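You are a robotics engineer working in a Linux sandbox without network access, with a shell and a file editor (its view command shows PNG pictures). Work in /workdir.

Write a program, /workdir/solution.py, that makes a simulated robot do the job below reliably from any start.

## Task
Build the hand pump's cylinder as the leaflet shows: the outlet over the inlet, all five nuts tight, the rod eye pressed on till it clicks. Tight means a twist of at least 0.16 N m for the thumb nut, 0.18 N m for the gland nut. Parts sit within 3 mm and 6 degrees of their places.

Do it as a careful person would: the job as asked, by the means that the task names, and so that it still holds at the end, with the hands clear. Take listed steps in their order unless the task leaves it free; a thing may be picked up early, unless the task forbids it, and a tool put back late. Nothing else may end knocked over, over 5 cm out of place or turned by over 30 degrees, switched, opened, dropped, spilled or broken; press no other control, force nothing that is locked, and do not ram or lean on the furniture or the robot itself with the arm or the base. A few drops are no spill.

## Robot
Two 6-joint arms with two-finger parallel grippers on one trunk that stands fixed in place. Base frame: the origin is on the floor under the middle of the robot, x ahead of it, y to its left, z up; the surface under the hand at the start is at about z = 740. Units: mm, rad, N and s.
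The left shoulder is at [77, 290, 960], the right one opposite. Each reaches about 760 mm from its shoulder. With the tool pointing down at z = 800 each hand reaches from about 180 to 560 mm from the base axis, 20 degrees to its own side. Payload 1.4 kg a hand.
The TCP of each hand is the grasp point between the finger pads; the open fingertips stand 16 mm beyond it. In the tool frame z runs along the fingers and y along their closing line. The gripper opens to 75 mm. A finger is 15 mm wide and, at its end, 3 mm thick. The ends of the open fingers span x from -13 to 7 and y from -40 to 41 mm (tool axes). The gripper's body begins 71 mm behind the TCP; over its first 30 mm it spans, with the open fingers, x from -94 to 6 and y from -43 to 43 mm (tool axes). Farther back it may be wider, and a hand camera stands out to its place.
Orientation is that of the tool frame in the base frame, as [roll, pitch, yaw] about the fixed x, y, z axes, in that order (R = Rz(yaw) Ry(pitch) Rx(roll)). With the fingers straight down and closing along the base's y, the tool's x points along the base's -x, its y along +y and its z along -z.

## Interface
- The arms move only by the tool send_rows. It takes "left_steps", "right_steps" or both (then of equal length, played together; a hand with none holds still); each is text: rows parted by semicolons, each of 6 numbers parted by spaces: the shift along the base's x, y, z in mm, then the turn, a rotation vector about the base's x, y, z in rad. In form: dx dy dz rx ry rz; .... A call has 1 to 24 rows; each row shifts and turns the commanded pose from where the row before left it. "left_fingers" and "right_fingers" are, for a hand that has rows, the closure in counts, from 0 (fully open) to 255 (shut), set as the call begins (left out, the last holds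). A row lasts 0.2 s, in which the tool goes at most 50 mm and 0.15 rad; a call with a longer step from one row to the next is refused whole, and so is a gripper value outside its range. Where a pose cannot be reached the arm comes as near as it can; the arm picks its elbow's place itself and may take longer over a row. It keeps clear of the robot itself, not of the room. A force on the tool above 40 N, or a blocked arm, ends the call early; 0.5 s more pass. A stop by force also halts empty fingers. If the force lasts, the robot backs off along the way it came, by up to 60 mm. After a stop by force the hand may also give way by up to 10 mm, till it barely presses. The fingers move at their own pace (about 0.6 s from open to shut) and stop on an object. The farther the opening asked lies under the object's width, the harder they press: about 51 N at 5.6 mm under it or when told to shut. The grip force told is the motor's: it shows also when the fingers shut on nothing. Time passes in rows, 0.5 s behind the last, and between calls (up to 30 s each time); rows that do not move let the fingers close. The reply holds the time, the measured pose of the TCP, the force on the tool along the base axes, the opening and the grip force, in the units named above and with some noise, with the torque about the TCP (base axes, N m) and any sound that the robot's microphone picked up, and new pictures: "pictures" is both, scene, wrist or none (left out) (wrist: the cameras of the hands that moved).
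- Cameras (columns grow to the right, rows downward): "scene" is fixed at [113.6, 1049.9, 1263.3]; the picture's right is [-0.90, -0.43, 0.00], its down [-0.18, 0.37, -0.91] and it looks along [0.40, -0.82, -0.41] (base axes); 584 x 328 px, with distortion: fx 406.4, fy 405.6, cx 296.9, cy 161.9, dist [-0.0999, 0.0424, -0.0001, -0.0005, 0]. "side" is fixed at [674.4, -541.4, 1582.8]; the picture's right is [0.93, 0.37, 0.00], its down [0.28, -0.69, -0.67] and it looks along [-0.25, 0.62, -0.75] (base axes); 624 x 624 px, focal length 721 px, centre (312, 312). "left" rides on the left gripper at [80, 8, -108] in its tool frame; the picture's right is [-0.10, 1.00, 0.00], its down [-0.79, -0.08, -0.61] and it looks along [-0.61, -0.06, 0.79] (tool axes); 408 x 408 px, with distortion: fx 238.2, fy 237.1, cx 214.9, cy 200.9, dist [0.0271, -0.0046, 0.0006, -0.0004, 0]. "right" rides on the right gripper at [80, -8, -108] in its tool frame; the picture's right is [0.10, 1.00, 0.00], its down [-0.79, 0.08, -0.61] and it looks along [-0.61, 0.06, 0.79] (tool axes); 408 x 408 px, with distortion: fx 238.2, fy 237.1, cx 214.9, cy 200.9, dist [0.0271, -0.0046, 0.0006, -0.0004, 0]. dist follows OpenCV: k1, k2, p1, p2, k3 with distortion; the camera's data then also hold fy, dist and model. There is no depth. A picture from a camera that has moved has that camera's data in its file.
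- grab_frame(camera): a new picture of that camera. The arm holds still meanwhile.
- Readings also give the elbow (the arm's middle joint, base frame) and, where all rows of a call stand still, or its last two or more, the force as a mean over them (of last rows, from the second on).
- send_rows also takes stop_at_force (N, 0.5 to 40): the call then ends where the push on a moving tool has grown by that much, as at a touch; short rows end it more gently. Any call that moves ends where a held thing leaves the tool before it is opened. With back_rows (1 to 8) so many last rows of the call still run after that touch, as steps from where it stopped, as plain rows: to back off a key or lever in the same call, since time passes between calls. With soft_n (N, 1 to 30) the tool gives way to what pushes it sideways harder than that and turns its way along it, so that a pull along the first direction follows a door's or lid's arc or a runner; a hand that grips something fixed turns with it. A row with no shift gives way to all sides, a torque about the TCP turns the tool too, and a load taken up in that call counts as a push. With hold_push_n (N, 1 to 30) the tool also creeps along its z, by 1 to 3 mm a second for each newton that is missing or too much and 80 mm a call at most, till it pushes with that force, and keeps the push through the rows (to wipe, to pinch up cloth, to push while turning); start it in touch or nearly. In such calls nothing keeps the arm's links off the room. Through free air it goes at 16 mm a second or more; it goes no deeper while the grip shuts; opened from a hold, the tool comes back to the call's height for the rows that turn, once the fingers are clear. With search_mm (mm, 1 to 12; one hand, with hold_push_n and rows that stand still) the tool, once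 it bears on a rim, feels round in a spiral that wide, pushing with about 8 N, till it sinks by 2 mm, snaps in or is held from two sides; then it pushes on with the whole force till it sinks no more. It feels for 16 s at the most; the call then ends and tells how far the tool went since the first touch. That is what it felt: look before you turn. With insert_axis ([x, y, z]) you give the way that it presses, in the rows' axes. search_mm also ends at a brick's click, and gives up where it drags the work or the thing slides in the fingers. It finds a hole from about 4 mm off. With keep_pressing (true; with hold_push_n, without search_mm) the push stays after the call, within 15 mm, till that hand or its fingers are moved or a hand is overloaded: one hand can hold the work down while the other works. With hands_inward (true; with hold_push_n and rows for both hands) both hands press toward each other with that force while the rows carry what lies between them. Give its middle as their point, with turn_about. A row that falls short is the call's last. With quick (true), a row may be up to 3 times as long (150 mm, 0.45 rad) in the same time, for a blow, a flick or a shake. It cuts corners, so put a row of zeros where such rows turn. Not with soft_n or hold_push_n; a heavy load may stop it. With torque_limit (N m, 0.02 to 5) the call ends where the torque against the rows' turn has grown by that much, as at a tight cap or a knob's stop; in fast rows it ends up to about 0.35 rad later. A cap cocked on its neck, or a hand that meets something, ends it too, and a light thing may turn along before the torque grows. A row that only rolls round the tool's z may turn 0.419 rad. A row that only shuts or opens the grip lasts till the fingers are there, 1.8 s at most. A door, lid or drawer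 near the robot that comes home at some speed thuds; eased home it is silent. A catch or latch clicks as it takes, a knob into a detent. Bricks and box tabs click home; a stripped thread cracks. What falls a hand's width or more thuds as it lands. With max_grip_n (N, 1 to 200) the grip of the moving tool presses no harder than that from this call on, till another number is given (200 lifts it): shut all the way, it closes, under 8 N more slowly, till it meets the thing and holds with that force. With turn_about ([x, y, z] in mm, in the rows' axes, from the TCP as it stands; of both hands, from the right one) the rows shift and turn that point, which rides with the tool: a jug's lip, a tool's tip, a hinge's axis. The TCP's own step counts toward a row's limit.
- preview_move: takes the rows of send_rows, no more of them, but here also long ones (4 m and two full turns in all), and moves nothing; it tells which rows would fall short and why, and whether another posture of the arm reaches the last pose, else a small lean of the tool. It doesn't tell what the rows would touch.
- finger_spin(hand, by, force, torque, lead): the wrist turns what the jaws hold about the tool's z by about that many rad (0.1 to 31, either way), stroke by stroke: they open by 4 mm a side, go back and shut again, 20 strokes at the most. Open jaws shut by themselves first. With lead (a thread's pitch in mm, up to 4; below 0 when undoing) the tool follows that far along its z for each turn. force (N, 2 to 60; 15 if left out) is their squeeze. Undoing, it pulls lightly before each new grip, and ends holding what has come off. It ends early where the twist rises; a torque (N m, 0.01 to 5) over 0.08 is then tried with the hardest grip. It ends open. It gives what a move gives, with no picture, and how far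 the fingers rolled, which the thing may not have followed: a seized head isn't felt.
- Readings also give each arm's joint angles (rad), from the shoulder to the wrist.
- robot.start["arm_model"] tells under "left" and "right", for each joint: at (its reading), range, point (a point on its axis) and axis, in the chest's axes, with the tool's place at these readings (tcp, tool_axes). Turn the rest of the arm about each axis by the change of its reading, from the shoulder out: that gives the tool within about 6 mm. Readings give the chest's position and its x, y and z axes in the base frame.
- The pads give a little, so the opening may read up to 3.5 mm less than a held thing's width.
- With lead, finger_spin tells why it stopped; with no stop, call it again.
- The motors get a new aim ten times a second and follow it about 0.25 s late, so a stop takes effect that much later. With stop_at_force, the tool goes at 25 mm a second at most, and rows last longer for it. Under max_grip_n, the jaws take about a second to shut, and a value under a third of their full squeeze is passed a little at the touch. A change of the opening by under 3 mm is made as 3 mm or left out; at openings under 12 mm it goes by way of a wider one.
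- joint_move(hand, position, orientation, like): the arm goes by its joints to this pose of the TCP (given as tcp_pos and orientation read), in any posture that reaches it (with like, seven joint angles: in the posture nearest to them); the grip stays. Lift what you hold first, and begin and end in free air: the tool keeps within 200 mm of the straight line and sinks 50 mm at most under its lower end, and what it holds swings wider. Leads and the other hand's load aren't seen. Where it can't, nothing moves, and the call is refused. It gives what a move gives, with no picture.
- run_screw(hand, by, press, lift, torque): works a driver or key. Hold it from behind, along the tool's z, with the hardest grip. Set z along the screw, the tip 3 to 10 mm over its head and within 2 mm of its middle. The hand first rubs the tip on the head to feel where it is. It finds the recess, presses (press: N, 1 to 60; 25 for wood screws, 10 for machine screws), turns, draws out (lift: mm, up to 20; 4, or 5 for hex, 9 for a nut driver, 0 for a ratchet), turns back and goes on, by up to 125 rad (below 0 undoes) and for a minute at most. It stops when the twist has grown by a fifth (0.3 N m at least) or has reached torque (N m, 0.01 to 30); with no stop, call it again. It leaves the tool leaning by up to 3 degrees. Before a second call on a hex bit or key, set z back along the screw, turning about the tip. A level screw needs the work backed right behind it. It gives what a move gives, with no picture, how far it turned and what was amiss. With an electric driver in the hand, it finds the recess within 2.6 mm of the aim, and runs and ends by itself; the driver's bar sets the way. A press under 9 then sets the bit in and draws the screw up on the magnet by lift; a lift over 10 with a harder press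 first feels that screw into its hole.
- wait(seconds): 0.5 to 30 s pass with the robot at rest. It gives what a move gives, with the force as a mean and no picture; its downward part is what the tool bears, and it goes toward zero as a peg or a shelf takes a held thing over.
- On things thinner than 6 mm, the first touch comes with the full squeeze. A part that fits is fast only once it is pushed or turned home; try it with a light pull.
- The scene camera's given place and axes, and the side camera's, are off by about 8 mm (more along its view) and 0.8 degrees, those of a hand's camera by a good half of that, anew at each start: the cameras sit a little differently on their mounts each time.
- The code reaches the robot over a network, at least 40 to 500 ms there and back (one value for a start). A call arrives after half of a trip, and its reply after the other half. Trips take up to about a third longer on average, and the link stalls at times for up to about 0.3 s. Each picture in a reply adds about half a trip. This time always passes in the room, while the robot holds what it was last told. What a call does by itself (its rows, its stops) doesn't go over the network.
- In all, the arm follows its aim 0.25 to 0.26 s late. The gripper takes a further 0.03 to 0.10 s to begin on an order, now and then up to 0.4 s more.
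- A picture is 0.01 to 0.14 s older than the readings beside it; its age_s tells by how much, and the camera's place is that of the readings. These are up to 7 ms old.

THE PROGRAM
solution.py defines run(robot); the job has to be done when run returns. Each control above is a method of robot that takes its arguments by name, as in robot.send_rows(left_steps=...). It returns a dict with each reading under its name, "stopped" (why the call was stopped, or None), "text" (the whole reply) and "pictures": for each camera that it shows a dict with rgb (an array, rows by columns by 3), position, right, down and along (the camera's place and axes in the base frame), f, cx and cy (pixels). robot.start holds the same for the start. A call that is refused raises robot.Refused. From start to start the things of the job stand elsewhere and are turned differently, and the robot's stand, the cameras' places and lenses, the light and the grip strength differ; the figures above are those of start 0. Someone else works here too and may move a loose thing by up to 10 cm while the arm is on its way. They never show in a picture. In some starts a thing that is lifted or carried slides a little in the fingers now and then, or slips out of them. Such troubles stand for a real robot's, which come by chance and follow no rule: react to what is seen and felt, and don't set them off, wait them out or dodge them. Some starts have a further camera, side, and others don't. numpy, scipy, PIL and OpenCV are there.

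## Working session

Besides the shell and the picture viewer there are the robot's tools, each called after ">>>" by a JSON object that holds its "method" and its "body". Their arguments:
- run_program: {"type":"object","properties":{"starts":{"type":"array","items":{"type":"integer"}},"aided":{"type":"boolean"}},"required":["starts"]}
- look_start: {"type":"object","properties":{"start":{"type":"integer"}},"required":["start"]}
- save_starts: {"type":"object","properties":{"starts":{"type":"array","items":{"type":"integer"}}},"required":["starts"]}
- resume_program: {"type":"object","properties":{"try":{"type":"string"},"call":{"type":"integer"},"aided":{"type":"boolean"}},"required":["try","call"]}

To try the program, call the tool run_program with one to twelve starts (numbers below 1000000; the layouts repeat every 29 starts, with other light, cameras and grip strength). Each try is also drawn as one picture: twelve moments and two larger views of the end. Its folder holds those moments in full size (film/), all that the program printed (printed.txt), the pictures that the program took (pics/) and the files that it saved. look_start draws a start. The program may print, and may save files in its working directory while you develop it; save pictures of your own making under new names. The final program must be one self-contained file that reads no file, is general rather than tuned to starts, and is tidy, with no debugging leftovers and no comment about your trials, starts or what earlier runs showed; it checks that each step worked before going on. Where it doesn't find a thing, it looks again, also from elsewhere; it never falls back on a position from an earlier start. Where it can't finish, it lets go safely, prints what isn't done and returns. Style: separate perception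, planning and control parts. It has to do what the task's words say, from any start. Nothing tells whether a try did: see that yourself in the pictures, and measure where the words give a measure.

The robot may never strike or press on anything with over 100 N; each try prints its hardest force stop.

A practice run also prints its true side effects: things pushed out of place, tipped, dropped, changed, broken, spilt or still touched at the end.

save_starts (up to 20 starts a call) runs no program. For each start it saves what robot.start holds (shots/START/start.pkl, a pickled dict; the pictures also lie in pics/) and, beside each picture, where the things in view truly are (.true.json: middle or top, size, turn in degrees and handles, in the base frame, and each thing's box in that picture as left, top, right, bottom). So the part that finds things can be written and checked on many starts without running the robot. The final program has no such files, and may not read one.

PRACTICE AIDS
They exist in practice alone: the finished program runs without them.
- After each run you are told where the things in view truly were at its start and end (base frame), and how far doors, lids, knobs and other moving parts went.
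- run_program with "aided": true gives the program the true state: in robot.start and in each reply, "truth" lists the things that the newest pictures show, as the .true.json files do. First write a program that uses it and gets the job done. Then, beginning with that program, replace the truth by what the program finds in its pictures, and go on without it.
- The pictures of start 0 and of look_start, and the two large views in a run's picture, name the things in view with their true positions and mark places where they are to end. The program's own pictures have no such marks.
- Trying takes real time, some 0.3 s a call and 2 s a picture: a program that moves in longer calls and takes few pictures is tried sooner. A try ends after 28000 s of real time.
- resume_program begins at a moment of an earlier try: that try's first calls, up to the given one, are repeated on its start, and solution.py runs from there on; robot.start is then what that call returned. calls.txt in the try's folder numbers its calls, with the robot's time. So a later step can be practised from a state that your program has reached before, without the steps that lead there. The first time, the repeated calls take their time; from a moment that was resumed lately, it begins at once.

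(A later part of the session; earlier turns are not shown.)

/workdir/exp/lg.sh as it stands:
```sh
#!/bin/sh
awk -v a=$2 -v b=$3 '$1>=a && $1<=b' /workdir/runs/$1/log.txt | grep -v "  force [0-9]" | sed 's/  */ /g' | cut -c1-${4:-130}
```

View /workdir/v/a.png

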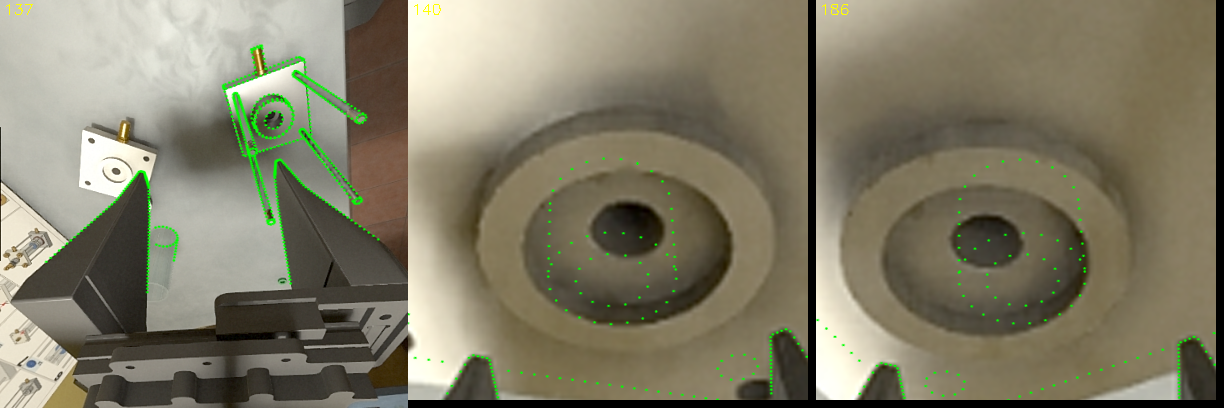

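```bash
cd /workdir && cat src/b_models.py
```

```text
# ======================================================================================
# Models of the parts and of the hand
# ======================================================================================


def along_segment(a, b, step):
    """Evenly spread points on a segment, and its direction at each."""
    a, b = np.asarray(a, float), np.asarray(b, float)
    count = max(1, int(round(norm(b - a) / step)))
    return a + (np.arange(count)[:, None] + 0.5) / count * (b - a), np.tile(unit(b - a), (count, 1))


def joined(pieces):
    """One array of points and one of directions out of several such pairs."""
    pieces = list(pieces) + [(np.zeros((0, 3)), np.zeros((0, 3)))]
    return np.vstack([p[0] for p in pieces]), np.vstack([p[1] for p in pieces])


class Tube:
    """A cylinder, bored or solid, round the z axis of its frame."""

    def __init__(self, radius, low, high, bore=0.0, frame=pose(), opaque=True, rims=(True, True)):
        self.radius, self.low, self.high, self.bore = radius, low, high, bore
        self.frame, self.into, self.opaque, self.rims = frame, inverse(frame), opaque, rims

    def edges(self, eye, step):
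        """Points and directions of the outline that an eye at this place sees."""
        eye, pieces = apply(self.into, eye), []

        def rim(radius, z, whole):
            count = max(10, int(2 * np.pi * radius / step))
            angle = (np.arange(count) + 0.5) * 2 * np.pi / count
            out = np.c_[np.cos(angle), np.sin(angle), 0 * angle]
            out = out if whole else out[out @ eye > radius]
            pieces.append((radius * out + z * EZ, np.cross(EZ, out)))

        ends = (self.low, eye[2] < self.low), (self.high, eye[2] > self.high)
        for shown, (z, facing) in zip(self.rims, ends):
            if shown:
                rim(self.radius, z, facing or not self.opaque)
                if self.bore and facing:
                    rim(self.bore, z, True)
        if norm(eye[:2]) > 1.05 * self.radius and self.high > self.low:
            for sign in (1, -1):
                angle = np.arctan2(eye[1], eye[0]) + sign * np.arccos(self.radius / norm(eye[:2]))
                foot = self.radius * np.array([np.cos(angle), np.sin(angle), 0])
                pieces.append(along_segment(foot + self.low * EZ, foot + self.high * EZ, step))
        points, directions = joined(pieces)
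        return apply(self.frame, points), directions @ axes(self.frame).T

    def hides(self, points, eye, grow):
        """Which points this shape, grown by some mm, hides from the eye."""
        if not self.opaque or self.bore > 15 or self.high == self.low:
            return np.zeros(len(points), bool)
        p = apply(self.into, points)
        d = apply(self.into, eye) - p + 1e-9
        a = (d[:, :2] ** 2).sum(1)
        b = (p[:, :2] * d[:, :2]).sum(1) / a
        spread = b * b - ((p[:, :2] ** 2).sum(1) - (self.radius + grow) ** 2) / a
        half = np.sqrt(np.maximum(spread, 0))
        ends = (np.array([[self.low - grow], [self.high + grow]]) - p[:, 2]) / d[:, 2]
        enter = np.maximum(np.maximum(-b - half, ends.min(0)), 0)
        return (spread > 0) & (enter < np.minimum(np.minimum(half - b, ends.max(0)), 1))

    def distance(self, points):
        p = apply(self.into, points)
        r = norm(p[:, :2])
        across = np.maximum(r - self.radius, self.bore - r) if self.bore > 15 else r - self.radius
        d = np.stack([across, np.maximum(self.low - p[:, 2], p[:, 2] - self.high)], -1)
        return norm(np.maximum(d, 0)) + np.minimum(d.max(-1), 0)

    def surface(self, step):
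        count = max(6, int(2 * np.pi * self.radius / step))
        angle, z = np.meshgrid(np.arange(count) * 2 * np.pi / count,
                               np.linspace(self.low, self.high, 2 + int((self.high - self.low) / step)))
        points = np.stack([self.radius * np.cos(angle), self.radius * np.sin(angle), z], -1)
        return apply(self.frame, points.reshape(-1, 3))


class Ball:
    opaque = True

    def __init__(self, radius):
        self.radius, self.centre = radius, radius * EZ

    def edges(self, eye, step):
        sight, ratio = unit(eye - self.centre), min(self.radius / norm(eye - self.centre), 1)
        count = max(10, int(2 * np.pi * self.radius / step))
        out = about(sight, np.arange(count) * 2 * np.pi / count) @ unit(np.cross(sight, [0.3, 0.1, 0.01]))
        points = self.centre + self.radius * (ratio * sight + np.sqrt(1 - ratio ** 2) * out)
        return points, np.cross(sight, out)

    def hides(self, points, eye, grow):
        d = eye - points
        t = np.clip(((self.centre - points) * d).sum(1) / (d * d).sum(1), 0, 1)
        return norm(points + d * t[:, None] - self.centre) < self.radius + grow

    def distance(self, points):
        return norm(points - self.centre) - self.radius

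    def surface(self, step):
        ways = np.array([v for v in itertools.product((-1.0, 0.0, 1.0), repeat=3) if any(v)])
        return self.centre + self.radius * unit(ways)


class Solid:
    """A convex solid, given by its corners."""

    opaque = True

    def __init__(self, corners):
        self.corners = np.array(corners, float)
        self.planes = np.unique(ConvexHull(self.corners).equations.round(6), axis=0)
        on = abs(self.corners @ self.planes[:, :3].T + self.planes[:, 3]) < 1e-2
        self.ridges = [(i, j, on[i] & on[j]) for i, j in itertools.combinations(range(len(on)), 2)
                       if (on[i] & on[j]).sum() > 1]

    def edges(self, eye, step):
        facing = self.planes @ np.r_[eye, 1] > 0
        return joined(along_segment(self.corners[i], self.corners[j], step)
                      for i, j, faces in self.ridges if facing[faces].any())

    def hides(self, points, eye, grow):
        height = points @ self.planes[:, :3].T + self.planes[:, 3] - grow
        rate = (eye - points) @ self.planes[:, :3].T + 1e-9
        t = -height / rate
        return np.where(rate < 0, t, 0).max(1, initial=0) < np.where(rate > 0, t, 1).min(1, initial=1)

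    def distance(self, points):
        return (points @ self.planes[:, :3].T + self.planes[:, 3]).max(1)

    def surface(self, step):
        ridges = joined(along_segment(self.corners[i], self.corners[j], step) for i, j, _ in self.ridges)
        return np.vstack([self.corners, ridges[0]])


def block(xs, ys, zs):
    return Solid(list(itertools.product(xs, ys, zs)))


def ring(radius, z, place=(0, 0, 0)):
    """The rim of a hole in a flat face."""
    return Tube(radius, z, z, frame=pose(place), opaque=False, rims=(False, True))


def pipe(height):
    return Tube(5.6, 45, 70, frame=pose(height * EZ, about(EY, np.pi / 2)), rims=(False, True))


# Each part's frame lies in the middle of its underside, with z up as it is built in.
# The pipes of the foot and of the head point along x.
ROD_PLACES = np.array([[34.0, 34, 0], [-34, 34, 0], [-34, -34, 0], [34, -34, 0]])
PLATE_TOP, BOSS_TOP, ROD_TOP, PISTON_TOP, HEAD_PLATE, BOARD_TOP = 22.9, 44.0, 168.0, 206.5, 18.8, 12.0
EYE_RING = pose(23.6 * EZ, about(EX, np.pi / 2))
SHAPES = {
    "foot": [block((-44.5, 44.5), (-44.5, 44.5), (0.5, PLATE_TOP)), Tube(22.5, PLATE_TOP, 42.5), pipe(13.0),
             Tube(20.9, 42.5, BOSS_TOP, 10.0, rims=(False, True))]
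    + [Tube(2.8, PLATE_TOP, ROD_TOP, frame=pose(place)) for place in ROD_PLACES],
    "ball": [Ball(9.2)],
    "barrel seal": [Tube(28.4, 0, 4, 23.0)],
    "barrel": [Tube(26.7, 0, 115, 23.0, opaque=False)],
    "piston": [Tube(22.4, 0, 15), Tube(4.7, 15, 163)],
    "disc": [Tube(19.0, 0, 4, 5.5)],
    "head": [block((-45, 45), (-45, 45), (5, HEAD_PLATE)), Tube(9.8, HEAD_PLATE, 35, 5.6), Tube(22.3, 0, 5), pipe(11.8)]
    + [ring(4.0, HEAD_PLATE, place) for place in ROD_PLACES],
    "thumb nut": [Tube(11.1, 4, 14, 2.9), Tube(6.5, 0, 4, 2.9, rims=(True, False))],
    "gland seal": [Tube(9.8, 0, 5, 5.6)],
    "gland nut": [Tube(14.4, 0, 17), ring(5.2, 17), ring(11.1, 0)],
    "buffer": [Tube(11.8, 0, 10, 5.2)],
    "eye": [Tube(9.0, 0, 14.3), Tube(8.1, -4.4, 4.4, 3.8, frame=EYE_RING), ring(5.0, 0)],
    "lump": [Tube(16.0, 0, 18)],  # stands in for a small part that is taken anyhow
    "board": [block((-115, 115), (-95, 95), (0, BOARD_TOP))],
}
PARTS = ["foot", "head", "piston", "barrel", "ball", "barrel seal", "disc", "gland seal", "gland nut", "buffer",
         "eye"] + 4 * ["thumb nut"]
LARGE, SEALS = PARTS[:4], ("barrel seal", "disc", "gland seal")
NUTS = ("thumb nut", "gland nut")
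TWO_WAY = SEALS + ("barrel", "buffer")  # alike at both ends
SNUG = ("barrel", "gland seal")  # it takes a firm push to learn whether these are in line
DRIVES = {"barrel": ("barrel seal", PLATE_TOP), "gland nut": ("gland seal", 173.0)}  # what a part takes down, how far
KEYED, DROPPED = ("foot", "head"), ("ball", "barrel seal")  # not round; let go above their places
# The angles between a part's axis and the vertical at which it rests on a flat top.
RESTS = {"barrel": (0, 90), "piston": (0, 97), "buffer": (0, 90), "thumb nut": (0, 90, 180),
         "gland nut": (0, 90, 180), "eye": (0, 90)}
# The least and the most of a part's two tints and of its brightness against its surroundings.
COLOURS = {"ball": ((0, 0, -0.7), (0.15, 0.3, 0.1)), "barrel seal": ((0.7, 0, -0.4), (1.3, 0.35, 0.7)),
           "disc": ((-0.8, -0.9, -0.3), (-0.3, -0.4, 0.7)), "gland seal": ((-1.1, 0.3, -0.7), (-0.25, 0.8, 0.3)),
           "buffer": ((-0.1, -0.1, -2.2), (0.15, 0.2, -0.8)), "thumb nut": ((0.15, 0.65, -1), (0.5, 1.7, 0.7)),
           "gland nut": ((0, -0.05, -0.8), (0.2, 0.5, 0.5)), "eye": ((0.2, 0.9, -0.2), (0.4, 2.2, 0.6)),
           "barrel": ((-0.1, -0.05, -0.3), (-0.02, 0.08, 0.05))}
# The heights of a part's underside over the foot's: where it is clear above the pump, where it meets an
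# opening or a rod's end, where it is let go and where it then rests. Then the hardest push that it gets,
# and the price of holding it at a slant.
Seat = namedtuple("Seat", "above entry release rest push slant")
SEATS = {
    "ball": Seat(185, 0, 50, 23, 0, 0),
    "barrel seal": Seat(185, 0, 120, 37, 0, 8),
    "barrel": Seat(185, BOSS_TOP, 27, 27, 28, 4),
    "piston": Seat(185, 142, 44.8, 44.8, 14, 2),
    "disc": Seat(222, PISTON_TOP, 185, 60, 6, 5),
    "head": Seat(222, PISTON_TOP - 5, 138.5, 138, 11, 4),
    "thumb nut": Seat(184, ROD_TOP, 164, 164, 3, 5),
    "gland seal": Seat(222, PISTON_TOP, 177, 177, 25, 6),
    "gland nut": Seat(222, 193, 169.5, 169.5, 16, 5),
    "buffer": Seat(222, PISTON_TOP, 183, 181, 8, 6),
    "eye": Seat(222, PISTON_TOP, 196, 196, 30, 8),
}
# How the barrel's seal may come to lie: level round the boss, askew round it, or hanging on its top.
SEAL_POSES = [pose(z * EZ) for z in range(24, 42, 3)] + [
    pose(R=about(EZ, np.radians(azimuth))) @ pose([x, 0, z], about(EY, tilt))
    for x, z, tilt, step in ((0, 31, 0.2, 45), (0, 36, 0.2, 45), (4.5, 39, 0.55, 20), (9, 39, 0.56, 20))
    for azimuth in range(0, 360, step)]
LEAFLET_WIDTH, LEAFLET_SECTION = 420.0, ((-6, 0), (92, 270), (200, 0))
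SURFACE = {kind: np.vstack([shape.surface(7.0) for shape in shapes]) for kind, shapes in SHAPES.items()}
MIDDLE = {kind: EZ * points[:, 2].max() / 2 for kind, points in SURFACE.items()}


def end_for_end(kind, T):
    return T @ pose(2 * MIDDLE[kind], about(EX, np.pi))


# A finger's section at each level z of the tool frame: x of its back and front, and its thickness.
FINGER = np.array([[16.0, -6, 5, 2.7], [2, -18.6, 5, 5.2], [-11, -30, 5, 7.6],
                   [-40, -58, 5.3, 19.5], [-55, -88, 6, 24]])
# The line of a finger that its own camera sees against the background; y counts from the pad.
FINGER_LINE = np.array([[-47.0, 2.0, -29.6], [-18.6, 0.15, 1.9], [-5.6, 0.1, 15.8], [4.3, 0.15, 16.1],
                        [4.95, 2.7, 16.5], [5.1, 7.6, -11.3], [5.3, 22.3, -47.2]])
FINGER_SOLIDS = [Solid([(x, y, z) for z, back, front, thick in FINGER[i:i + 2]
                        for x in (back, front) for y in (0, thick)]) for i in range(len(FINGER) - 1)]
PADS = 11 * EZ  # where the fingers bear on a part
PALM = block((-94, 7), (-70, 70), (-110, -55))
MOUNTS = {"left": pose([79.3, 7.8, -108.1], turn(np.array([-0.4965, -0.5472, 1.6017]))),
          "right": pose([79.3, -9.0, -108.0], turn(np.array([-0.5336, -0.4836, 1.4156])))}


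@lru_cache(maxsize=None)
def hand_spheres(hand, width):
    """The hand as spheres in the tool frame: rows of x, y, z and radius."""
    rows = []
    for z in np.r_[16:-12:-4.0, -15:-56:-5.0]:
        back, front, thick = (np.interp(-z, -FINGER[:, 0], FINGER[:, k]) for k in (1, 2, 3))
        xs, ys = np.linspace(back, front, int((front - back) / 5) + 2), np.linspace(0, thick, int(thick / 4.5) + 2)
        rows += [(x, side * (width / 2 + y), z, 0) for x in xs for y in ys for side in (1, -1)
                 if x in (back, front) or y in (0, thick)]
    half = max(46, width / 2 + 25)
    rows += [(x, y, z, 6) for x in np.linspace(-88, 0, 11) for y in np.linspace(6 - half, half - 6, 11)
             for z in (-62, -76, -90) if z == -62 or x in (-88, 0) or abs(y) > half - 7]
    rows += [(-45, 0, z, 34) for z in (-105, -130, -155, -180)]
    rows += [(x, 8 * SIDE[hand], -122, 9) for x in range(0, 70, 12)] + [(83, 8 * SIDE[hand], -116, 17)]
    return np.array(rows, float)


class FingerPair:
    """Both fingers at some opening, as the hand's own camera sees them."""

    def __init__(self, width):
        self.width = width

    def edges(self, eye, step):
        lines = [(FINGER_LINE + EY * self.width / 2) * [1, side, 1] for side in (1, -1)]
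        return joined(along_segment(a, b, step / 3 if norm(b - a) < 13 else step)
                      for line in lines for a, b in zip(line, line[1:]))

    def hides(self, points, eye, grow):
        hidden = PALM.hides(points, eye, grow)
        for side, solid in itertools.product((1, -1), FINGER_SOLIDS):
            mirror, gap = np.array([1, side, 1]), EY * self.width / 2
            hidden |= solid.hides(points * mirror - gap, eye * mirror - gap, grow)
        return hidden
```

```bash
cd /workdir && cat src/d_detect.py; for s in 29 30 31 35 36 37 38 39 41 47; do echo $s; head -c 900 runs/043_start$s/printed.txt | head -1; done
```

```text
# ======================================================================================
# Perception: the search for the parts
# ======================================================================================

Guess = namedtuple("Guess", "score kind pose")


def tint(rgb):
    """Red over green and green over blue, as logarithms."""
    return -np.diff(np.log(rgb + 6.0), axis=-1)


def square(half, step):
    ticks = np.arange(-half, half + 0.1, step)
    return np.array([(x, y, 0) for x in ticks for y in ticks])


def largest_patch(mask):
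    labels, count = ndimage.label(mask)
    return labels == 1 + np.bincount(labels.ravel())[1:].argmax() if count else mask


def middle_value(layers):
    """The median of a list of maps, leaving out NaN; 0 where nothing else is left."""
    rows = []
    for row in zip(*layers):
        ordered = np.sort(np.float32(row), 0)
        count = np.isfinite(ordered).sum(0, keepdims=True)
        rows.append(sum(np.take_along_axis(ordered, np.maximum(k, 0), 0)[0] for k in ((count - 1) // 2, count // 2)))
    return np.nan_to_num(np.array(rows) / 2)


class Sight:
    """A view made ready for a search: its camera, its true colours, and the pixels still unexplained."""

    def __init__(self, world, view, white, things):
        self.view, self.camera, self.colours = view, world.camera_of(view), view.smooth / np.float32(white)
        self.past_hand = view.past_hand(world.arms[view.hand].mount())
        free = self.past_hand.astype(np.uint8)
        solids = [(apply(world.pose_of(thing), shape.surface(8.0)), shape.opaque and thing.kind != "board")
                  for thing in things for shape in thing.shapes]
        for points, filled in solids + [(solid.surface(30.0), True) for solid in world.fixtures]:
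            ahead = (points - origin(self.camera)) @ self.camera[:3, 2] > 30
            if filled and ahead.sum() > 2:
                cv2.fillConvexPoly(free, cv2.convexHull(view.pixels(self.camera, points[ahead]).astype(np.int32)), 0)
        for thing in (thing for thing in things if thing.kind in ("board", "barrel")):
            at = view.pixels(self.camera, bare_outline(view, self.camera, thing.shapes, world.pose_of(thing), 1).points)
            free[tuple(at[view.inside(at)].round().astype(int).T[::-1])] = 0
        self.free = ndimage.binary_erosion(free, iterations=3)
        pixels = np.moveaxis(np.indices(free.shape)[::-1, 2::4, 2::4], 0, -1)
        room = world.room_at(view.on_plane(self.camera, pixels, TABLE)).reshape(pixels.shape[:2])
        self.on_table = self.free & (cv2.resize(room, free.shape[::-1]) > 16)
        self.clutter = cv2.GaussianBlur(view.edge_maps().max(0) * self.free / np.float32(255), (0, 0), 5)

    def distance_to(self, point):
        """How far the camera is from a point; infinite if the picture does not show it."""
        pixel, offset = self.view.pixels(self.camera, point), point - origin(self.camera)
        shown = self.view.inside(pixel, 10) and self.past_hand[int(pixel[1]), int(pixel[0])]
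        return norm(offset) if shown and offset @ self.camera[:3, 2] > 30 else np.inf

    def from_above(self, image, mask, height=0.0):
        """An image's values on the grid; NaN outside the mask and where the sight is too flat."""
        pixels = self.view.pixels(self.camera, GRID + height * EZ)
        shown = (sample(mask.astype(np.float32), pixels) > 0.99) & self.view.inside(pixels)
        values = sample(image, pixels)
        values[~shown | (norm(GRID - origin(self.camera)) > 2.4 * (self.camera[2, 3] - TABLE))] = np.nan
        return np.float16(values)

    def contrasts(self):
        """How much the picture changes round each pixel that shows the table."""
        fine, coarse = (cv2.GaussianBlur(self.colours, (0, 0), sigma) for sigma in (1.0, 3.0))
        return cv2.GaussianBlur(np.minimum(View.contrast(fine, coarse), 0.2) * self.on_table, (0, 0), 3)

    def evidence(self, shapes, poses):
        """For like-turned poses near each other, the sum and the count of their outline's edge evidence."""
        middle = poses[len(poses) // 2]
        outline = bare_outline(self.view, self.camera, shapes, middle, 3.5)
        outline = Outline(*(rows[::1 + len(rows) // 90] for rows in outline))
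        pixels = self.view.pixels(self.camera, outline.points + (origin(poses) - origin(middle))[:, None])
        at = tuple(np.moveaxis(np.clip(np.round(pixels).astype(int), 0, self.view.size - 1), -1, 0)[::-1])
        evidence = self.view.edge_evidence(pixels, self.view.projected(self.camera, outline)[1])
        return ((evidence - 0.4 * self.clutter[at]) * self.free[at]).sum(1), self.free[at].sum(1)

    def colour_of(self, kind, T):
        """The tint of what lies at a pose, and its brightness against what is round it."""
        centre = SURFACE[kind].mean(0)
        inside, outside = (sample(self.colours, self.view.pixels(self.camera, points)[None])[0] for points in (
            apply(T, centre + (0.9 if kind == "barrel seal" else 0.75) * (SURFACE[kind] - centre)),
            apply(T, centre) + about(EZ, np.arange(20)) @ EX * (np.ptp(SURFACE[kind], axis=0).max() / 2 + 14)))
        brightness = (np.median(inside.max(1)) + 6) / (np.median(outside.max(1)) + 6)
        return np.r_[np.median(tint(inside), 0), np.log(brightness)]

    def wood_rim(self):
        """The pixels at which the largest wood-coloured patch on the table borders on something else."""
        free = self.past_hand.copy()
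        places = self.view.on_plane(self.camera, np.argwhere(free)[:, ::-1], TABLE)
        free[free] = (abs(places[:, :2] - [500, 0]) < [370, 620]).all(1)
        colours = cv2.GaussianBlur(self.colours, (0, 0), 1.0)
        wood = free & (norm((tint(colours) - [0.34, 0.42]) / [0.14, 0.22]) < 1) & (colours[..., 0] > 45)
        patch = largest_patch(ndimage.binary_opening(wood, iterations=3))
        if not patch.any() or np.percentile(colours[patch, 0], 70) < 1.2 * np.percentile(colours[free, 2], 70):
            return np.zeros((0, 2))
        rim = cv2.findContours(patch.astype(np.uint8), cv2.RETR_EXTERNAL, cv2.CHAIN_APPROX_NONE)[0][0][:, 0]
        hull, inner = cv2.convexHull(rim), ndimage.binary_erosion(free, iterations=3)
        return np.array([p for p in rim[::4].astype(float) if inner[int(p[1]), int(p[0])]
                         and cv2.pointPolygonTest(hull, tuple(p), True) < 2.5]).reshape(-1, 2)


def nearest_sights(sights, point, count):
    nearest = sorted(sights, key=lambda sight: sight.distance_to(point))[:count]
    return [sight for sight in nearest if sight.distance_to(point) < 750]


def ranked(guesses):
    return sorted(guesses, key=lambda guess: -guess.score)


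def scan(sights, kind, poses, shapes=None):
    """The best of like-turned poses, by the edges under its outline in all sights."""
    total, count = np.sum([sight.evidence(shapes or SHAPES[kind], poses) for sight in sights], 0)
    score = total / (count + 25)
    return Guess(score.max(), kind, poses[score.argmax()])


def discoloured(sights, guess):
    """How far the colour at a guess lies from its kind's."""
    if guess.kind not in COLOURS:
        return 0.0
    colour = np.median([sight.colour_of(guess.kind, guess.pose) for sight in sights], 0)
    return norm((colour - np.clip(colour, *COLOURS[guess.kind])) * [1.5, 1, 0.5])


def attitudes(kind, tilts, step):
    """The ways a part may be turned with its axis at these angles to the vertical, in steps of degrees."""
    spins = (0, 45, 90, 135) if kind == "eye" else (0,)
    return [Rotation.from_euler("ZYZ", (azimuth, tilt, spin), degrees=True).as_matrix()
            for tilt in tilts if tilt <= 90 or kind not in TWO_WAY
            for azimuth in range(0, 1 if tilt in (0, 180) else 180 if kind == "barrel" else 360, step)
            for spin in spins]


class Finder:
    """Finds things in views, and enters them in the world."""

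    def __init__(self, world):
        self.world, self.white = world, dict.fromkeys(SIDE, 1.0)

    def sights(self, views, sought=None):
        things = [thing for thing in self.world.things if sought is None or sought not in (thing, thing.carrier)]
        return [Sight(self.world, view, self.white[view.hand], things) for view in views]

    def review(self, views, things):
        """Learns from earlier views of these things; gives their fits."""
        present, fits = dict(self.world.readings), []
        for view in views:
            self.world.note(view.hand, view.reading)
            fits += [self.world.measure(view, thing) for thing in things]
        for hand, reading in present.items():
            self.world.note(hand, reading)
        return [fit for fit in fits if fit]

    def bears_out(self, views, thing, quality, count):
        """Whether so many of the views show a thing that well; if not, it is struck out."""
        shown = sum(is_good(fit, thing.kind) and fit.quality > quality for fit in self.review(views, [thing])) >= count
        if not shown:
            self.world.remove(thing)
        return shown

    def balance(self, views):
        """Takes each camera's colour cast from the grey table."""
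        for hand in SIDE:
            sights = [Sight(self.world, view, 1.0, []) for view in views if view.hand == hand]
            colours = np.vstack([sight.from_above(sight.colours, sight.past_hand)[110:290:4, 100:500:4].reshape(-1, 3)
                                 for sight in sights])
            colours = colours[colours.min(1) > 25]
            for _ in range(3):
                off = norm(tint(colours) - np.median(tint(colours), 0))
                colours = colours[off <= np.percentile(off, 70)]
            self.white[hand] = colours.mean(0) / colours.mean()

    def find_board(self, views):
        """Finds the board by its colour; this also brings the arms' errors down to a few mm."""
        world, seen = self.world, []
        for sight in self.sights(views):
            rim = sight.wood_rim()
            if len(rim) > 30:
                points = sight.view.on_plane(sight.camera, rim, TABLE + BOARD_TOP)[:, :2].astype(np.float32)
                seen.append((abs(cv2.contourArea(points) / (230 * 190) - 1), sight.view, rim, cv2.minAreaRect(points)))
        seen = sorted((one for one in seen if one[0] < 0.5 and max(one[3][1]) < 280), key=lambda one: one[0])
        if {view.hand for _, view, _, _ in seen} != set(SIDE):
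            return
        centre, sides, angle = seen[0][3]
        start = pose([*centre, TABLE], about(EZ, np.radians(angle + 90 * (sides[0] < sides[1]))))
        board, present = world.add("board", start, [40, 40, 0.3], 0.001, 0.2), dict(world.readings)
        for _, view, rim, _ in seen:
            world.note(view.hand, view.reading)
            T, camera = world.pose_of(board), world.camera_of(view)
            G, blur = world.gradient_in_view(view, board, origin(T)), np.diag([3.0, 3, 5, 0.02, 0.02, 0.015]) ** 2
            root = np.linalg.cholesky(G @ world.covariance @ G.T + blur)

            def misfit(x):
                points = view.on_plane(inverse(nudged(T, root @ x)) @ camera, rim, BOARD_TOP)
                return np.r_[(abs(points[:, :2]) - [115, 95]).max(1) / 4, x / 2]

            fit = least_squares(misfit, np.zeros(6), loss="soft_l1")
            if np.median(abs(fit.fun)) < 0.7 and norm(fit.x) < 5:
                J = fit.jac[:-6] @ np.linalg.inv(root)
                information = np.linalg.solve(np.eye(6) + J.T @ J @ blur, J.T @ J)
                world.correct(G, information, information @ root @ fit.x)
        world.readings = present
        self.review(views, [board])

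    def map_table(self, views):
        """Finds how far the grey top extends, and the bright leaflet that stands on it."""
        layers = [sight.from_above(sight.colours, sight.past_hand) for sight in self.sights(views)]
        picture = cv2.GaussianBlur(middle_value(layers), (0, 0), 1.5)
        level, grey = picture.mean(-1), norm(tint(picture)) < 0.2
        level /= np.median(level[grey & (level > 25)])
        top = grey & (level > 0.25)
        top[cell_of(apply(self.world.the("board").local, square(120, 1.0) * [1, 0.85, 1]))] = True
        top = ndimage.binary_fill_holes(largest_patch(ndimage.binary_opening(top, iterations=3)))
        self.world.table_room = CELL * ndimage.distance_transform_edt(top)
        pale = (level > 0.8) & (norm(tint(picture) - 0.07) < 0.2)
        self.find_leaflet(level, pale & (self.world.table_room > 12) & (self.world.off_board(GRID) > 20))

    def find_leaflet(self, level, mask):
        """Takes the longest straight step up in the table's brightness for the leaflet's front edge."""
        step = np.stack([ndimage.gaussian_filter(np.log(level + 0.1), 2.0, order) for order in ((1, 0), (0, 1))], -1)
        rim = mask & (norm(step) > 0.025)
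        points, normals, best = GRID[rim], np.c_[unit(step[rim]), np.zeros(rim.sum())], (0, None)
        for R in about(EZ, np.radians(np.arange(-80, 81.0))):
            local = points[normals @ R[:, 0] > 0.95] @ R
            lined = abs(local[:, None, 0] - np.arange(300, 950, 2.0)) < 3
            if lined.sum(0).max() > best[0]:
                best = lined.sum(0).max(), R, local[lined[:, lined.sum(0).argmax()]]
        self.dbg = best[0]
        if best[0] > 170:
            _, R, edge = best
            edge = edge[(abs(edge[:, None, 1] - edge[:, 1]) < 40).sum(1) > 35]
            front, first, last = edge[:, 0].mean(), edge[:, 1].min(), edge[:, 1].max()
            self.world.fixtures = [Solid([R @ [front + x, y, TABLE + z] for x, z in LEAFLET_SECTION
                                          for y in (first - 12, max(last, first + LEAFLET_WIDTH) + 12)])]
            self.world.table_room[self.world.fixtures[0].distance(GRID.reshape(-1, 3) + EZ).reshape(rim.shape) < 0] = 0

    def enter(self, views, guess):
        """Adds a thing to the world; one that is near a resting pose is taken to be in it."""
        world, kind, T = self.world, guess.kind, guess.pose
        axis, middle = T[:3, 2], apply(T, MIDDLE[kind])
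        rest = min(np.radians(RESTS.get(kind, (0,))), key=lambda tilt: abs(tilt - tilt_of(T)))
        flat = abs(rest - tilt_of(T)) < (0.1 if abs(world.off_board(middle)) < 16 else 0.2) and kind != "eye"
        if flat:
            R = turn_between(axis, unit(axis * [1, 1, 0]) * np.sin(rest) + EZ * np.cos(rest)) @ axes(T)
            T = world.resting(kind, R, middle)
            if middle[2] > apply(T, MIDDLE[kind])[2] + 4:
                T = pose(middle - R @ MIDDLE[kind], R)
        thing = world.add(kind, T, [2, 2, 0.3 if flat and kind not in SEALS else 0.8], 0.002 if flat else 0.06, 0.05)
        thing.score = guess.score
        self.review(views, [thing])
        if kind in SEALS and world.off_board(middle) < 0 and middle[2] > TABLE + BOARD_TOP + 5:
            world.pegs.append(world.middle_of(thing))
            world.shunned = np.vstack([world.shunned, apply(thing.local, 1.5 * thing.surface)])
        return thing

    def comb(self, sights, kind, shapes, tilt, near, radius):
        """The best pose of a part's shapes in each square of the table, the likeliest first."""
        world, guesses = self.world, []
        for place in GRID[12::24, 12::24].reshape(-1, 3):
            places = place + square(24, 3 if tilt else 2)
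            places = places[(world.room_at(places) > 15) & (least_reach(places) < 830)]
            seeing = nearest_sights(sights, place, 4)
            if len(places) and seeing and (near is None or norm((place - near)[:2]) < radius):
                best = ranked(scan(seeing, kind, world.resting(kind, R, places), shapes)
                              for R in attitudes(kind, (tilt,), 5))[0]
                guesses.append(best._replace(score=best.score - discoloured(seeing, best)))
        return ranked(guesses)

    def guess_fallen(self, views, kind, near, radius):
        """The likely poses of a long part that has fallen over, apart from each other and from all other things."""
        world, sights, guesses = self.world, self.sights(views), []
        for sight in sights:
            sight.free = sight.on_table
        taken = np.vstack([apply(world.pose_of(thing), thing.surface) for thing in world.things if thing.kind in LARGE]
                          + [np.zeros(3)])
        for guess in self.comb(sights, kind, SHAPES[kind], RESTS[kind][1], near, radius):
            axis = apply(guess.pose, np.linspace(0.3, 1.7, 8)[:, None] * MIDDLE[kind])
            gap = np.min([KDTree(taken).query(axis)[0]] + [solid.distance(axis) for solid in world.fixtures])
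            if gap > (18 if kind == "barrel" else 2):
                guesses.append(guess)
                taken = np.vstack([taken, axis])
        return guesses

    def guess_large(self, views, kind, near=None):
        """The likeliest pose of a large part that stands: by what is round its axis, then by its corners and pipe."""
        shapes, sights = SHAPES[kind], self.sights(views, *self.world.every(kind))
        axial = [shape for shape in shapes
                 if isinstance(shape, Tube) and shape.high > 9 and not origin(shape.frame).any()]
        guesses = self.comb(sights, kind, axial, 0, near, 220)
        if len(axial) == len(shapes) or not guesses:
            return (guesses + [Guess(0.0, kind, pose())])[0]
        best = ranked(scan(nearest_sights(sights, origin(T), 4) or sights, kind,
                           pose(origin(T) + square(6, 2), about(EZ, yaw)))
                      for _, _, T in guesses[:10] for yaw in np.radians(np.arange(0, 90, 4)))[0]
        pipes = [shape for shape in shapes if isinstance(shape, Tube) and shape.frame[2, 2] < 0.5]
        quarters = best.pose @ pose(R=about(EZ, np.arange(4) * np.pi / 2))
        return best._replace(pose=ranked(scan(sights, kind, T[None], pipes) for T in quarters)[0].pose)

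    def spots(self, views):
        """The places on the table where something small and unexplained lies, the clearest first."""
        world = self.world
        layers = [sight.from_above(sight.contrasts(), ~ndimage.binary_opening(~sight.free, iterations=5), 12)
                  for sight in self.sights(views)]
        contrast = cv2.GaussianBlur(middle_value(layers), (0, 0), 1.5)
        usable = (world.table_room > 14) & (least_reach(GRID) < 780)
        contrast -= np.median(contrast[usable & (contrast > 0)])
        peaks = (contrast == ndimage.maximum_filter(contrast, 17)) & (contrast > 0.006) & usable
        return GRID[peaks][np.argsort(-contrast[peaks])][:32] + 12 * EZ

    def explained(self, place):
        return any(norm((apply(self.world.pose_of(thing), thing.surface) - place)[:, :2]).min() < 8
                   or norm((self.world.middle_of(thing) - place)[:2]) < np.ptp(thing.surface[:, 1]) / 2
                   for thing in self.world.things if thing.kind != "board" and thing.carrier is None)

    def settled(self, sights, guess):
        """A guess fitted to all sights at once, and scored by how much of its outline then lies on edges."""
        T, shapes = guess.pose, SHAPES[guess.kind]
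        for shift, tilt in ((2.0, 0.15), (1.0, 0.08), (0.7, 0.04), (0.5, 0.02)):
            pivot, spread = apply(T, MIDDLE[guess.kind]), np.diag([shift] * 3 + [tilt] * 3) ** 2
            outlines = [(sight, self.world.outline(sight.view, shapes, T, spacing=2.0)) for sight in sights]
            fits = [refined(sight.view, sight.camera, outline, pivot, spread, np.zeros(6))
                    for sight, outline in outlines if len(outline.points) > 8]
            information, pull = np.linalg.inv(spread), np.zeros(6)
            for fit in fits:
                damping = np.linalg.inv(np.eye(6) + fit.information @ np.diag([0.25] * 3 + [0] * 3))
                information, pull = information + damping @ fit.information, pull + damping @ fit.pull
            T = nudged(pose(pivot), np.linalg.solve(information, pull)) @ pose(-pivot) @ T
        score = sum(fit.quality * fit.count for fit in fits) / (sum(fit.count for fit in fits) + 15 * len(sights))
        if guess.kind == "ball":
            glints = [sight.view.glint(sight.view.pixels(sight.camera, pivot + square(5, 0.5))) for sight in sights]
            score += 2 * np.minimum(glints, 0.07).mean() - 0.05
        return Guess(score - discoloured(sights, guess._replace(pose=T)), guess.kind, T)

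    def guess_small(self, views, place):
        """The likeliest small part and its pose at a place."""
        world, guesses = self.world, [Guess(0.0, None, None)]
        views = sorted(views, key=lambda view: norm(origin(world.camera_of(view)) - place)
                       + 1000 * ~view.inside(view.pixels(world.camera_of(view), place)))
        sights = nearest_sights(self.sights(views[:7]), place, 3)
        for kind in set(PARTS) - set(LARGE) if sights else ():
            poses = world.resting(kind, np.eye(3), place + square(30 if kind == "barrel seal" else 15, 1.5))
            first = ranked(scan(sights, kind, shifted(poses, lift * EZ)) for lift in (0, 4, 8))[0]
            if discoloured(sights, first) > 0.35:
                continue
            middle, tries = apply(first.pose, MIDDLE[kind]), [(first, 0.0)]
            if kind in RESTS:
                leaning = [(22, 45, 68), (112, 135, 158)] * int(abs(world.off_board(middle)) < 20)
                places = middle + square(9 if kind == "eye" else 6, 1.5)
                tries = [(guess, 0.02 * (len(tilts) > 1) + 0.02 * (tilts != ((90,) if kind == "eye" else (0,))))
                         for tilts in [(tilt,) for tilt in RESTS[kind]] + leaning
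                         for guess in ranked(scan(sights, kind, world.resting(kind, R, places))
                                             for R in attitudes(kind, tilts, 20))[:4 if kind == "eye" else 1]]
            for guess, doubt in tries:
                guess = self.settled(sights, guess)
                guesses.append(guess._replace(score=guess.score - doubt))
        self.dbg = ranked(guesses)
        return ranked(guesses)[0]
29
gland seal@58 h79 t0: 17; head@103 h49 t0: 13; barrel seal@129 h152 t0: 14; thumb nut@156 h116 t90: 13WRONG; thumb nut@181 h139 t179: 37WRONG; ball@230 h292 t0: 23WRONG; gland nut@266 h24 t179: 48WRONG m1; piston@327 h112 t96: 35 m1; eye@374 h98 t90: 15; disc@403 h208 t0: 28; thumb nut@444 h40 t0: 13; barrel@486 h23 t0: 13; buffer@510 h186 tNone: FAIL none found.; gland seal@776 h29 t0: 29; head@820 h10 t0: 13; barrel seal@844 h167 t0: 14; thumb nut@871 h29 t179: 37
30
eye@57 h15 t90: 24; disc@136 h204 t0: 29; thumb nut@180 h33 t179: 113; barrel@306 h14 t0: 27; buffer@345 h33 t0: 14; gland seal@370 h129 t0: 17; head@399 h94 t0: 14; barrel seal@426 h135 t0: 25; thumb nut@463 h124 t0: 14; thumb nut@489 h27 t179: 34; ball@536 h26 t0: 18; gland nut@565 h23 t0: 28; piston@605 h87 t96: 73WRONG m3; eye@693 h31 t0: 13WRONG; disc@733 h89 t0: 28WRONG; thumb nut@775 h67 t179: FAIL not brought.
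31
gland nut@56 h78 t89: 84; piston@189 h19 t0: 13; eye@213 h38 t90: 26; disc@274 h44 t29: 31; thumb nut@319 h144 t0: 13; barrel@344 h105 t89: 26; buffer@382 h29 t0: 15WRONG; gland seal@408 h114 t0: 21WRONG; head@470 h1 t0: 16WRONG; barrel seal@498 h48 t0: 16WRONG; thumb nut@525 h31 t179: 44; thumb nut@581 h40 t0: 20; ball@615 h30 t0: 16; gland nut@642 h21 t89: 111 m4; piston@767 FAIL the piston was not found.
35
ball@146 h34 t0: 94; gland nut@297 h115 t89: 17; piston@326 h139 t97: 82 m1; eye@420 h28 t93: 27; disc@484 h118 t0: 23; thumb nut@522 h146 t179: 52; barrel@586 FAIL the barrel was not found.
36
gland seal@64 h147 t0: 20; head@124 FAIL the head cannot be reached as it seemed.
37
thumb nut@64 h29 t179: 41; barrel@146 h178 t89: 25; buffer@183 h32 t0: 27WRONG; gland seal@224 h76 t0: 38WRONG; head@290 h59 t0: 51WRONG; barrel seal@361 h0 tNone: FAIL the barrel seal was not gripped.; thumb nut@592 h159 t90: 39WRONG m1; thumb nut@651 FAIL the left arm was stopped on its way: sto
38
head@53 h24 t0: 15; barrel seal@101 h208 t18: 15; thumb nut@131 h154 t179: 57 m2; thumb nut@201 h24 t90: 26; ball@241 h26 t0: 14; gland nut@267 h116 t0: 13; piston@293 h20 t0: 14; eye@318 h94 t89: 71 m2; disc@401 h50 t0: 16; thumb nut@443 h32 t0: 13; barrel@468 h33 t89: 23; buffer@504 h152 tNone: FAIL none found.; gland seal@822 h50 t0: 12; head@846 FAIL the head cannot be reached as it seemed.
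39
barrel seal@54 h37 t0: 15; thumb nut@123 h110 t179: 34; thumb nut@174 h97 t90: 12; ball@199 h33 t0: 13; gland nut@227 h23 t0: 28; piston@267 h15 t97: 106 m4; eye@384 h27 t88: 26; disc@423 h48 t0: 31; thumb nut@466 h32 t90: 20; barrel@499 FAIL the barrel was not found.
41
eye@75 h41 t89: 24; disc@148 h160 t30: 18; thumb nut@179 h103 t90: 13; barrel@205 h25 t0: 13; buffer@229 h196 t0: 13; gland seal@255 h222 t0: FAIL the gland seal cannot be reached as it s; head@481 FAIL the head cannot be reached as it seemed.
47
gland nut@54 h22 t0: 33; piston@124 h17 t0: 13; eye@148 h22 t104: 114 m1; disc@275 h203 t0: 22; thumb nut@309 h31 t179: 27; barrel@350 FAIL the barrel was not found.
```

```bash
cd /workdir/exp && export OMP_NUM_THREADS=1 && cat q42.py; for r in "29 120 330" "30 560 780" "31 340 530" "37 140 365"; do set -- $r; echo == $1; ./lg.sh 043_start$1 $2 $3 150 | grep " move " | sed 's/\[[^]]*\] from/from/' | cut -c1-70; done; python q42.py 043_start29 150 330 "thumb nut" ball | cut -c1-700; echo; python q42.py 043_start31 340 530 buffer head barrel| cut -c1-1000
```

```text
from show import *
R=records(sys.argv[1]);last={}
for r in R:
    if int(sys.argv[2])<=r[0]<=int(sys.argv[3]):
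        for t in r[6]:
            key=(t['name'],)+tuple(np.round(np.array(t['centre'])/6))
            if key not in last and any(n in t['name'] for n in sys.argv[4:]): last[key]=1;print(r[0],t['name'],t['centre'],t['tilt'],end=' | ')
== 29
 129 move barrel seal left from [530.73 -47.52 760.24] 0 to None
 145 move barrel seal left from [505.85 70.38 740.8 ] 0 to None
 156 move thumb nut left from [356.37 94.13 740.03] 0 to None
 171 move thumb nut left from [531.18 68.57 751.1 ] 90 to None
 181 move thumb nut left from [352.33 -65.89 740.09] 0 to None
 196 move thumb nut right from [459.93 65.16 754.02] 179 to [ 334. -12
 207 move thumb nut right from [ 336.36 -121.33 750.43] 89 to [322. 48
 219 move thumb nut left from [320.64 46.75 739.93] 0 to None
 230 move ball left from [637.36 106.83 740.1 ] 0 to None
 255 move ball left from [678.7 80.19 739.96] 0 to None
 266 move gland nut right from [ 414.03 -271.23 739.93] 0 to [406. -36
 289 move gland nut right from [ 471.33 -273.6 757.07] 179 to [399.99 
 299 move gland nut right from [394.56 -28.3 766.19] 89 to [412.01 -42
 316 move gland nut left from [421.01 -34.35 766.16] 89 to None
 327 move piston left from [615.91 41.31 740.43] 0 to None
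== 30
 565 move gland nut right from [ 463.63 -288.06 739.86] 0 to [406. -24
 583 move gland nut right from [ 437.98 -286.45 740.07] 0 to [ 382. -1
 593 move gland nut left from [ 381.41 -132.01 752.01] 0 to None
 605 move piston left from [716.5 354.44 740.35] 0 to None
 623 move head left from [532.61 192.94 739.84] 0 to [550. 132. 740.]
 630 move head left from [528.09 189.21 740.03] 0 to [550. 132. 740.]
 640 move piston left from [431.05 209.74 764.71] 96 to [646. 195.11 7
 647 move piston left from [579.25 238.37 764.45] 96 to [550. 300. 740
 663 move piston left from [510.53 258.12 764.39] 97 to [750.89 276. 7
 673 move piston left from [746.46 274.98 764.47] 96 to [550. 300. 740
 683 move piston left from [548.98 297.89 740.02] 0 to None
 693 move barrel left from [572.73 393.58 740.08] 0 to [ 250. -120. 74
 708 move eye left from [549.08 347.54 740. ] 0 to None
 723 move eye left from [555.29 346.22 740.36] 0 to None
 733 move disc left from [285.02 -59.29 740.28] 0 to None
 761 move disc left from [280.17 -14.22 740.48] 0 to None
 775 move thumb nut left from [501.18 312.32 739.84] 0 to [550. 216. 7
== 31
 344 move barrel left from [440.18 179.73 739.95] 0 to None
 359 move barrel left from [540.39 -23.24 779.07] 89 to [406. 144. 740
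 369 move barrel left from [403.34 144.2 740. ] 0 to None
 382 move buffer left from [373.03 254.84 739.88] 0 to None
 397 move buffer left from [384.05 260.12 740.05] 0 to None
 408 move gland seal left from [515.02 97.43 760.2 ] 0 to None
 434 move gland seal left from [511.08 95.2 757.51] 27 to None
 459 move gland seal left from [557.17 257.33 739.96] 0 to None
 470 move head left from [440.86 549.25 739.66] 0 to None
 485 move head left from [440.69 532.88 739.92] 0 to None
 498 move barrel seal left from [576.91 97.01 760.47] 0 to None
 512 move barrel seal left from [580.89 86.92 760.67] 0 to None
 525 move thumb nut left from [359.43 168.69 740.33] 0 to None
== 37
 146 move barrel left from [424.26 322.14 739.83] 0 to None
 163 move barrel left from [455.15 323.09 766.69] 89 to [490. 468. 740
 173 move barrel left from [486.93 466.58 739.99] 0 to None
 183 move buffer right from [ 714.33 -109.73 739.89] 0 to [394. -48. 7
 201 move buffer right from [624.07 -34.38 740.05] 0 to [394. -48. 752
 212 move buffer left from [390.38 -50.99 751.92] 0 to None
 224 move gland seal left from [455.81 -26.59 760.17] 0 to None
 238 move gland seal left from [442.63 -29.86 758.26] 24 to None
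 262 move gland seal left from [463.84 27.88 740.17] 0 to None
 297 move head left from [363.36 435.28 739.6 ] 0 to None
 350 move head left from [397.37 416.52 740.01] 0 to None
 361 move barrel seal left from [483.25 -63.44 755.51] 0 to None
151 valve ball [638.0, 112.0, 749.0] 0 | 151 thumb nut [353.0, -60.0, 747.0] 0 | 151 thumb nut [345.0, -239.0, 747.0] 0 | 151 thumb nut [482.0, -219.0, 759.0] 0 | 151 thumb nut [357.0, 100.0, 747.0] 0 | 

340 barrel seal [577.0, 97.0, 762.0] 0 | 340 clear barrel [440.0, 180.0, 797.0] 0 | 340 cylinder head [439.0, 561.0, 757.0] 0 | 340 rubber buffer [372.0, 254.0, 745.0] 0 | 349 clear barrel [435.0, 179.0, 827.0] 1 | 354 barrel seal [580.0, 93.0, 762.0] 0 | 354 clear barrel [501.0, 20.0, 783.0] 90 | 364 clear barrel [496.0, 23.0, 807.0] 92 | 365 clear barrel [401.0, 144.0, 826.0] 179 | 369 clear barrel [404.0, 143.0, 798.0] 180 | 377 clear barrel [401.0, 148.0, 827.0] 179 | 378 clear barrel [437.0, 181.0, 828.0] 179 | 387 rubber buffer [373.0, 254.0, 777.0] 0 | 391 rubber buffer [383.0, 259.0, 745.0] 0 | 
```

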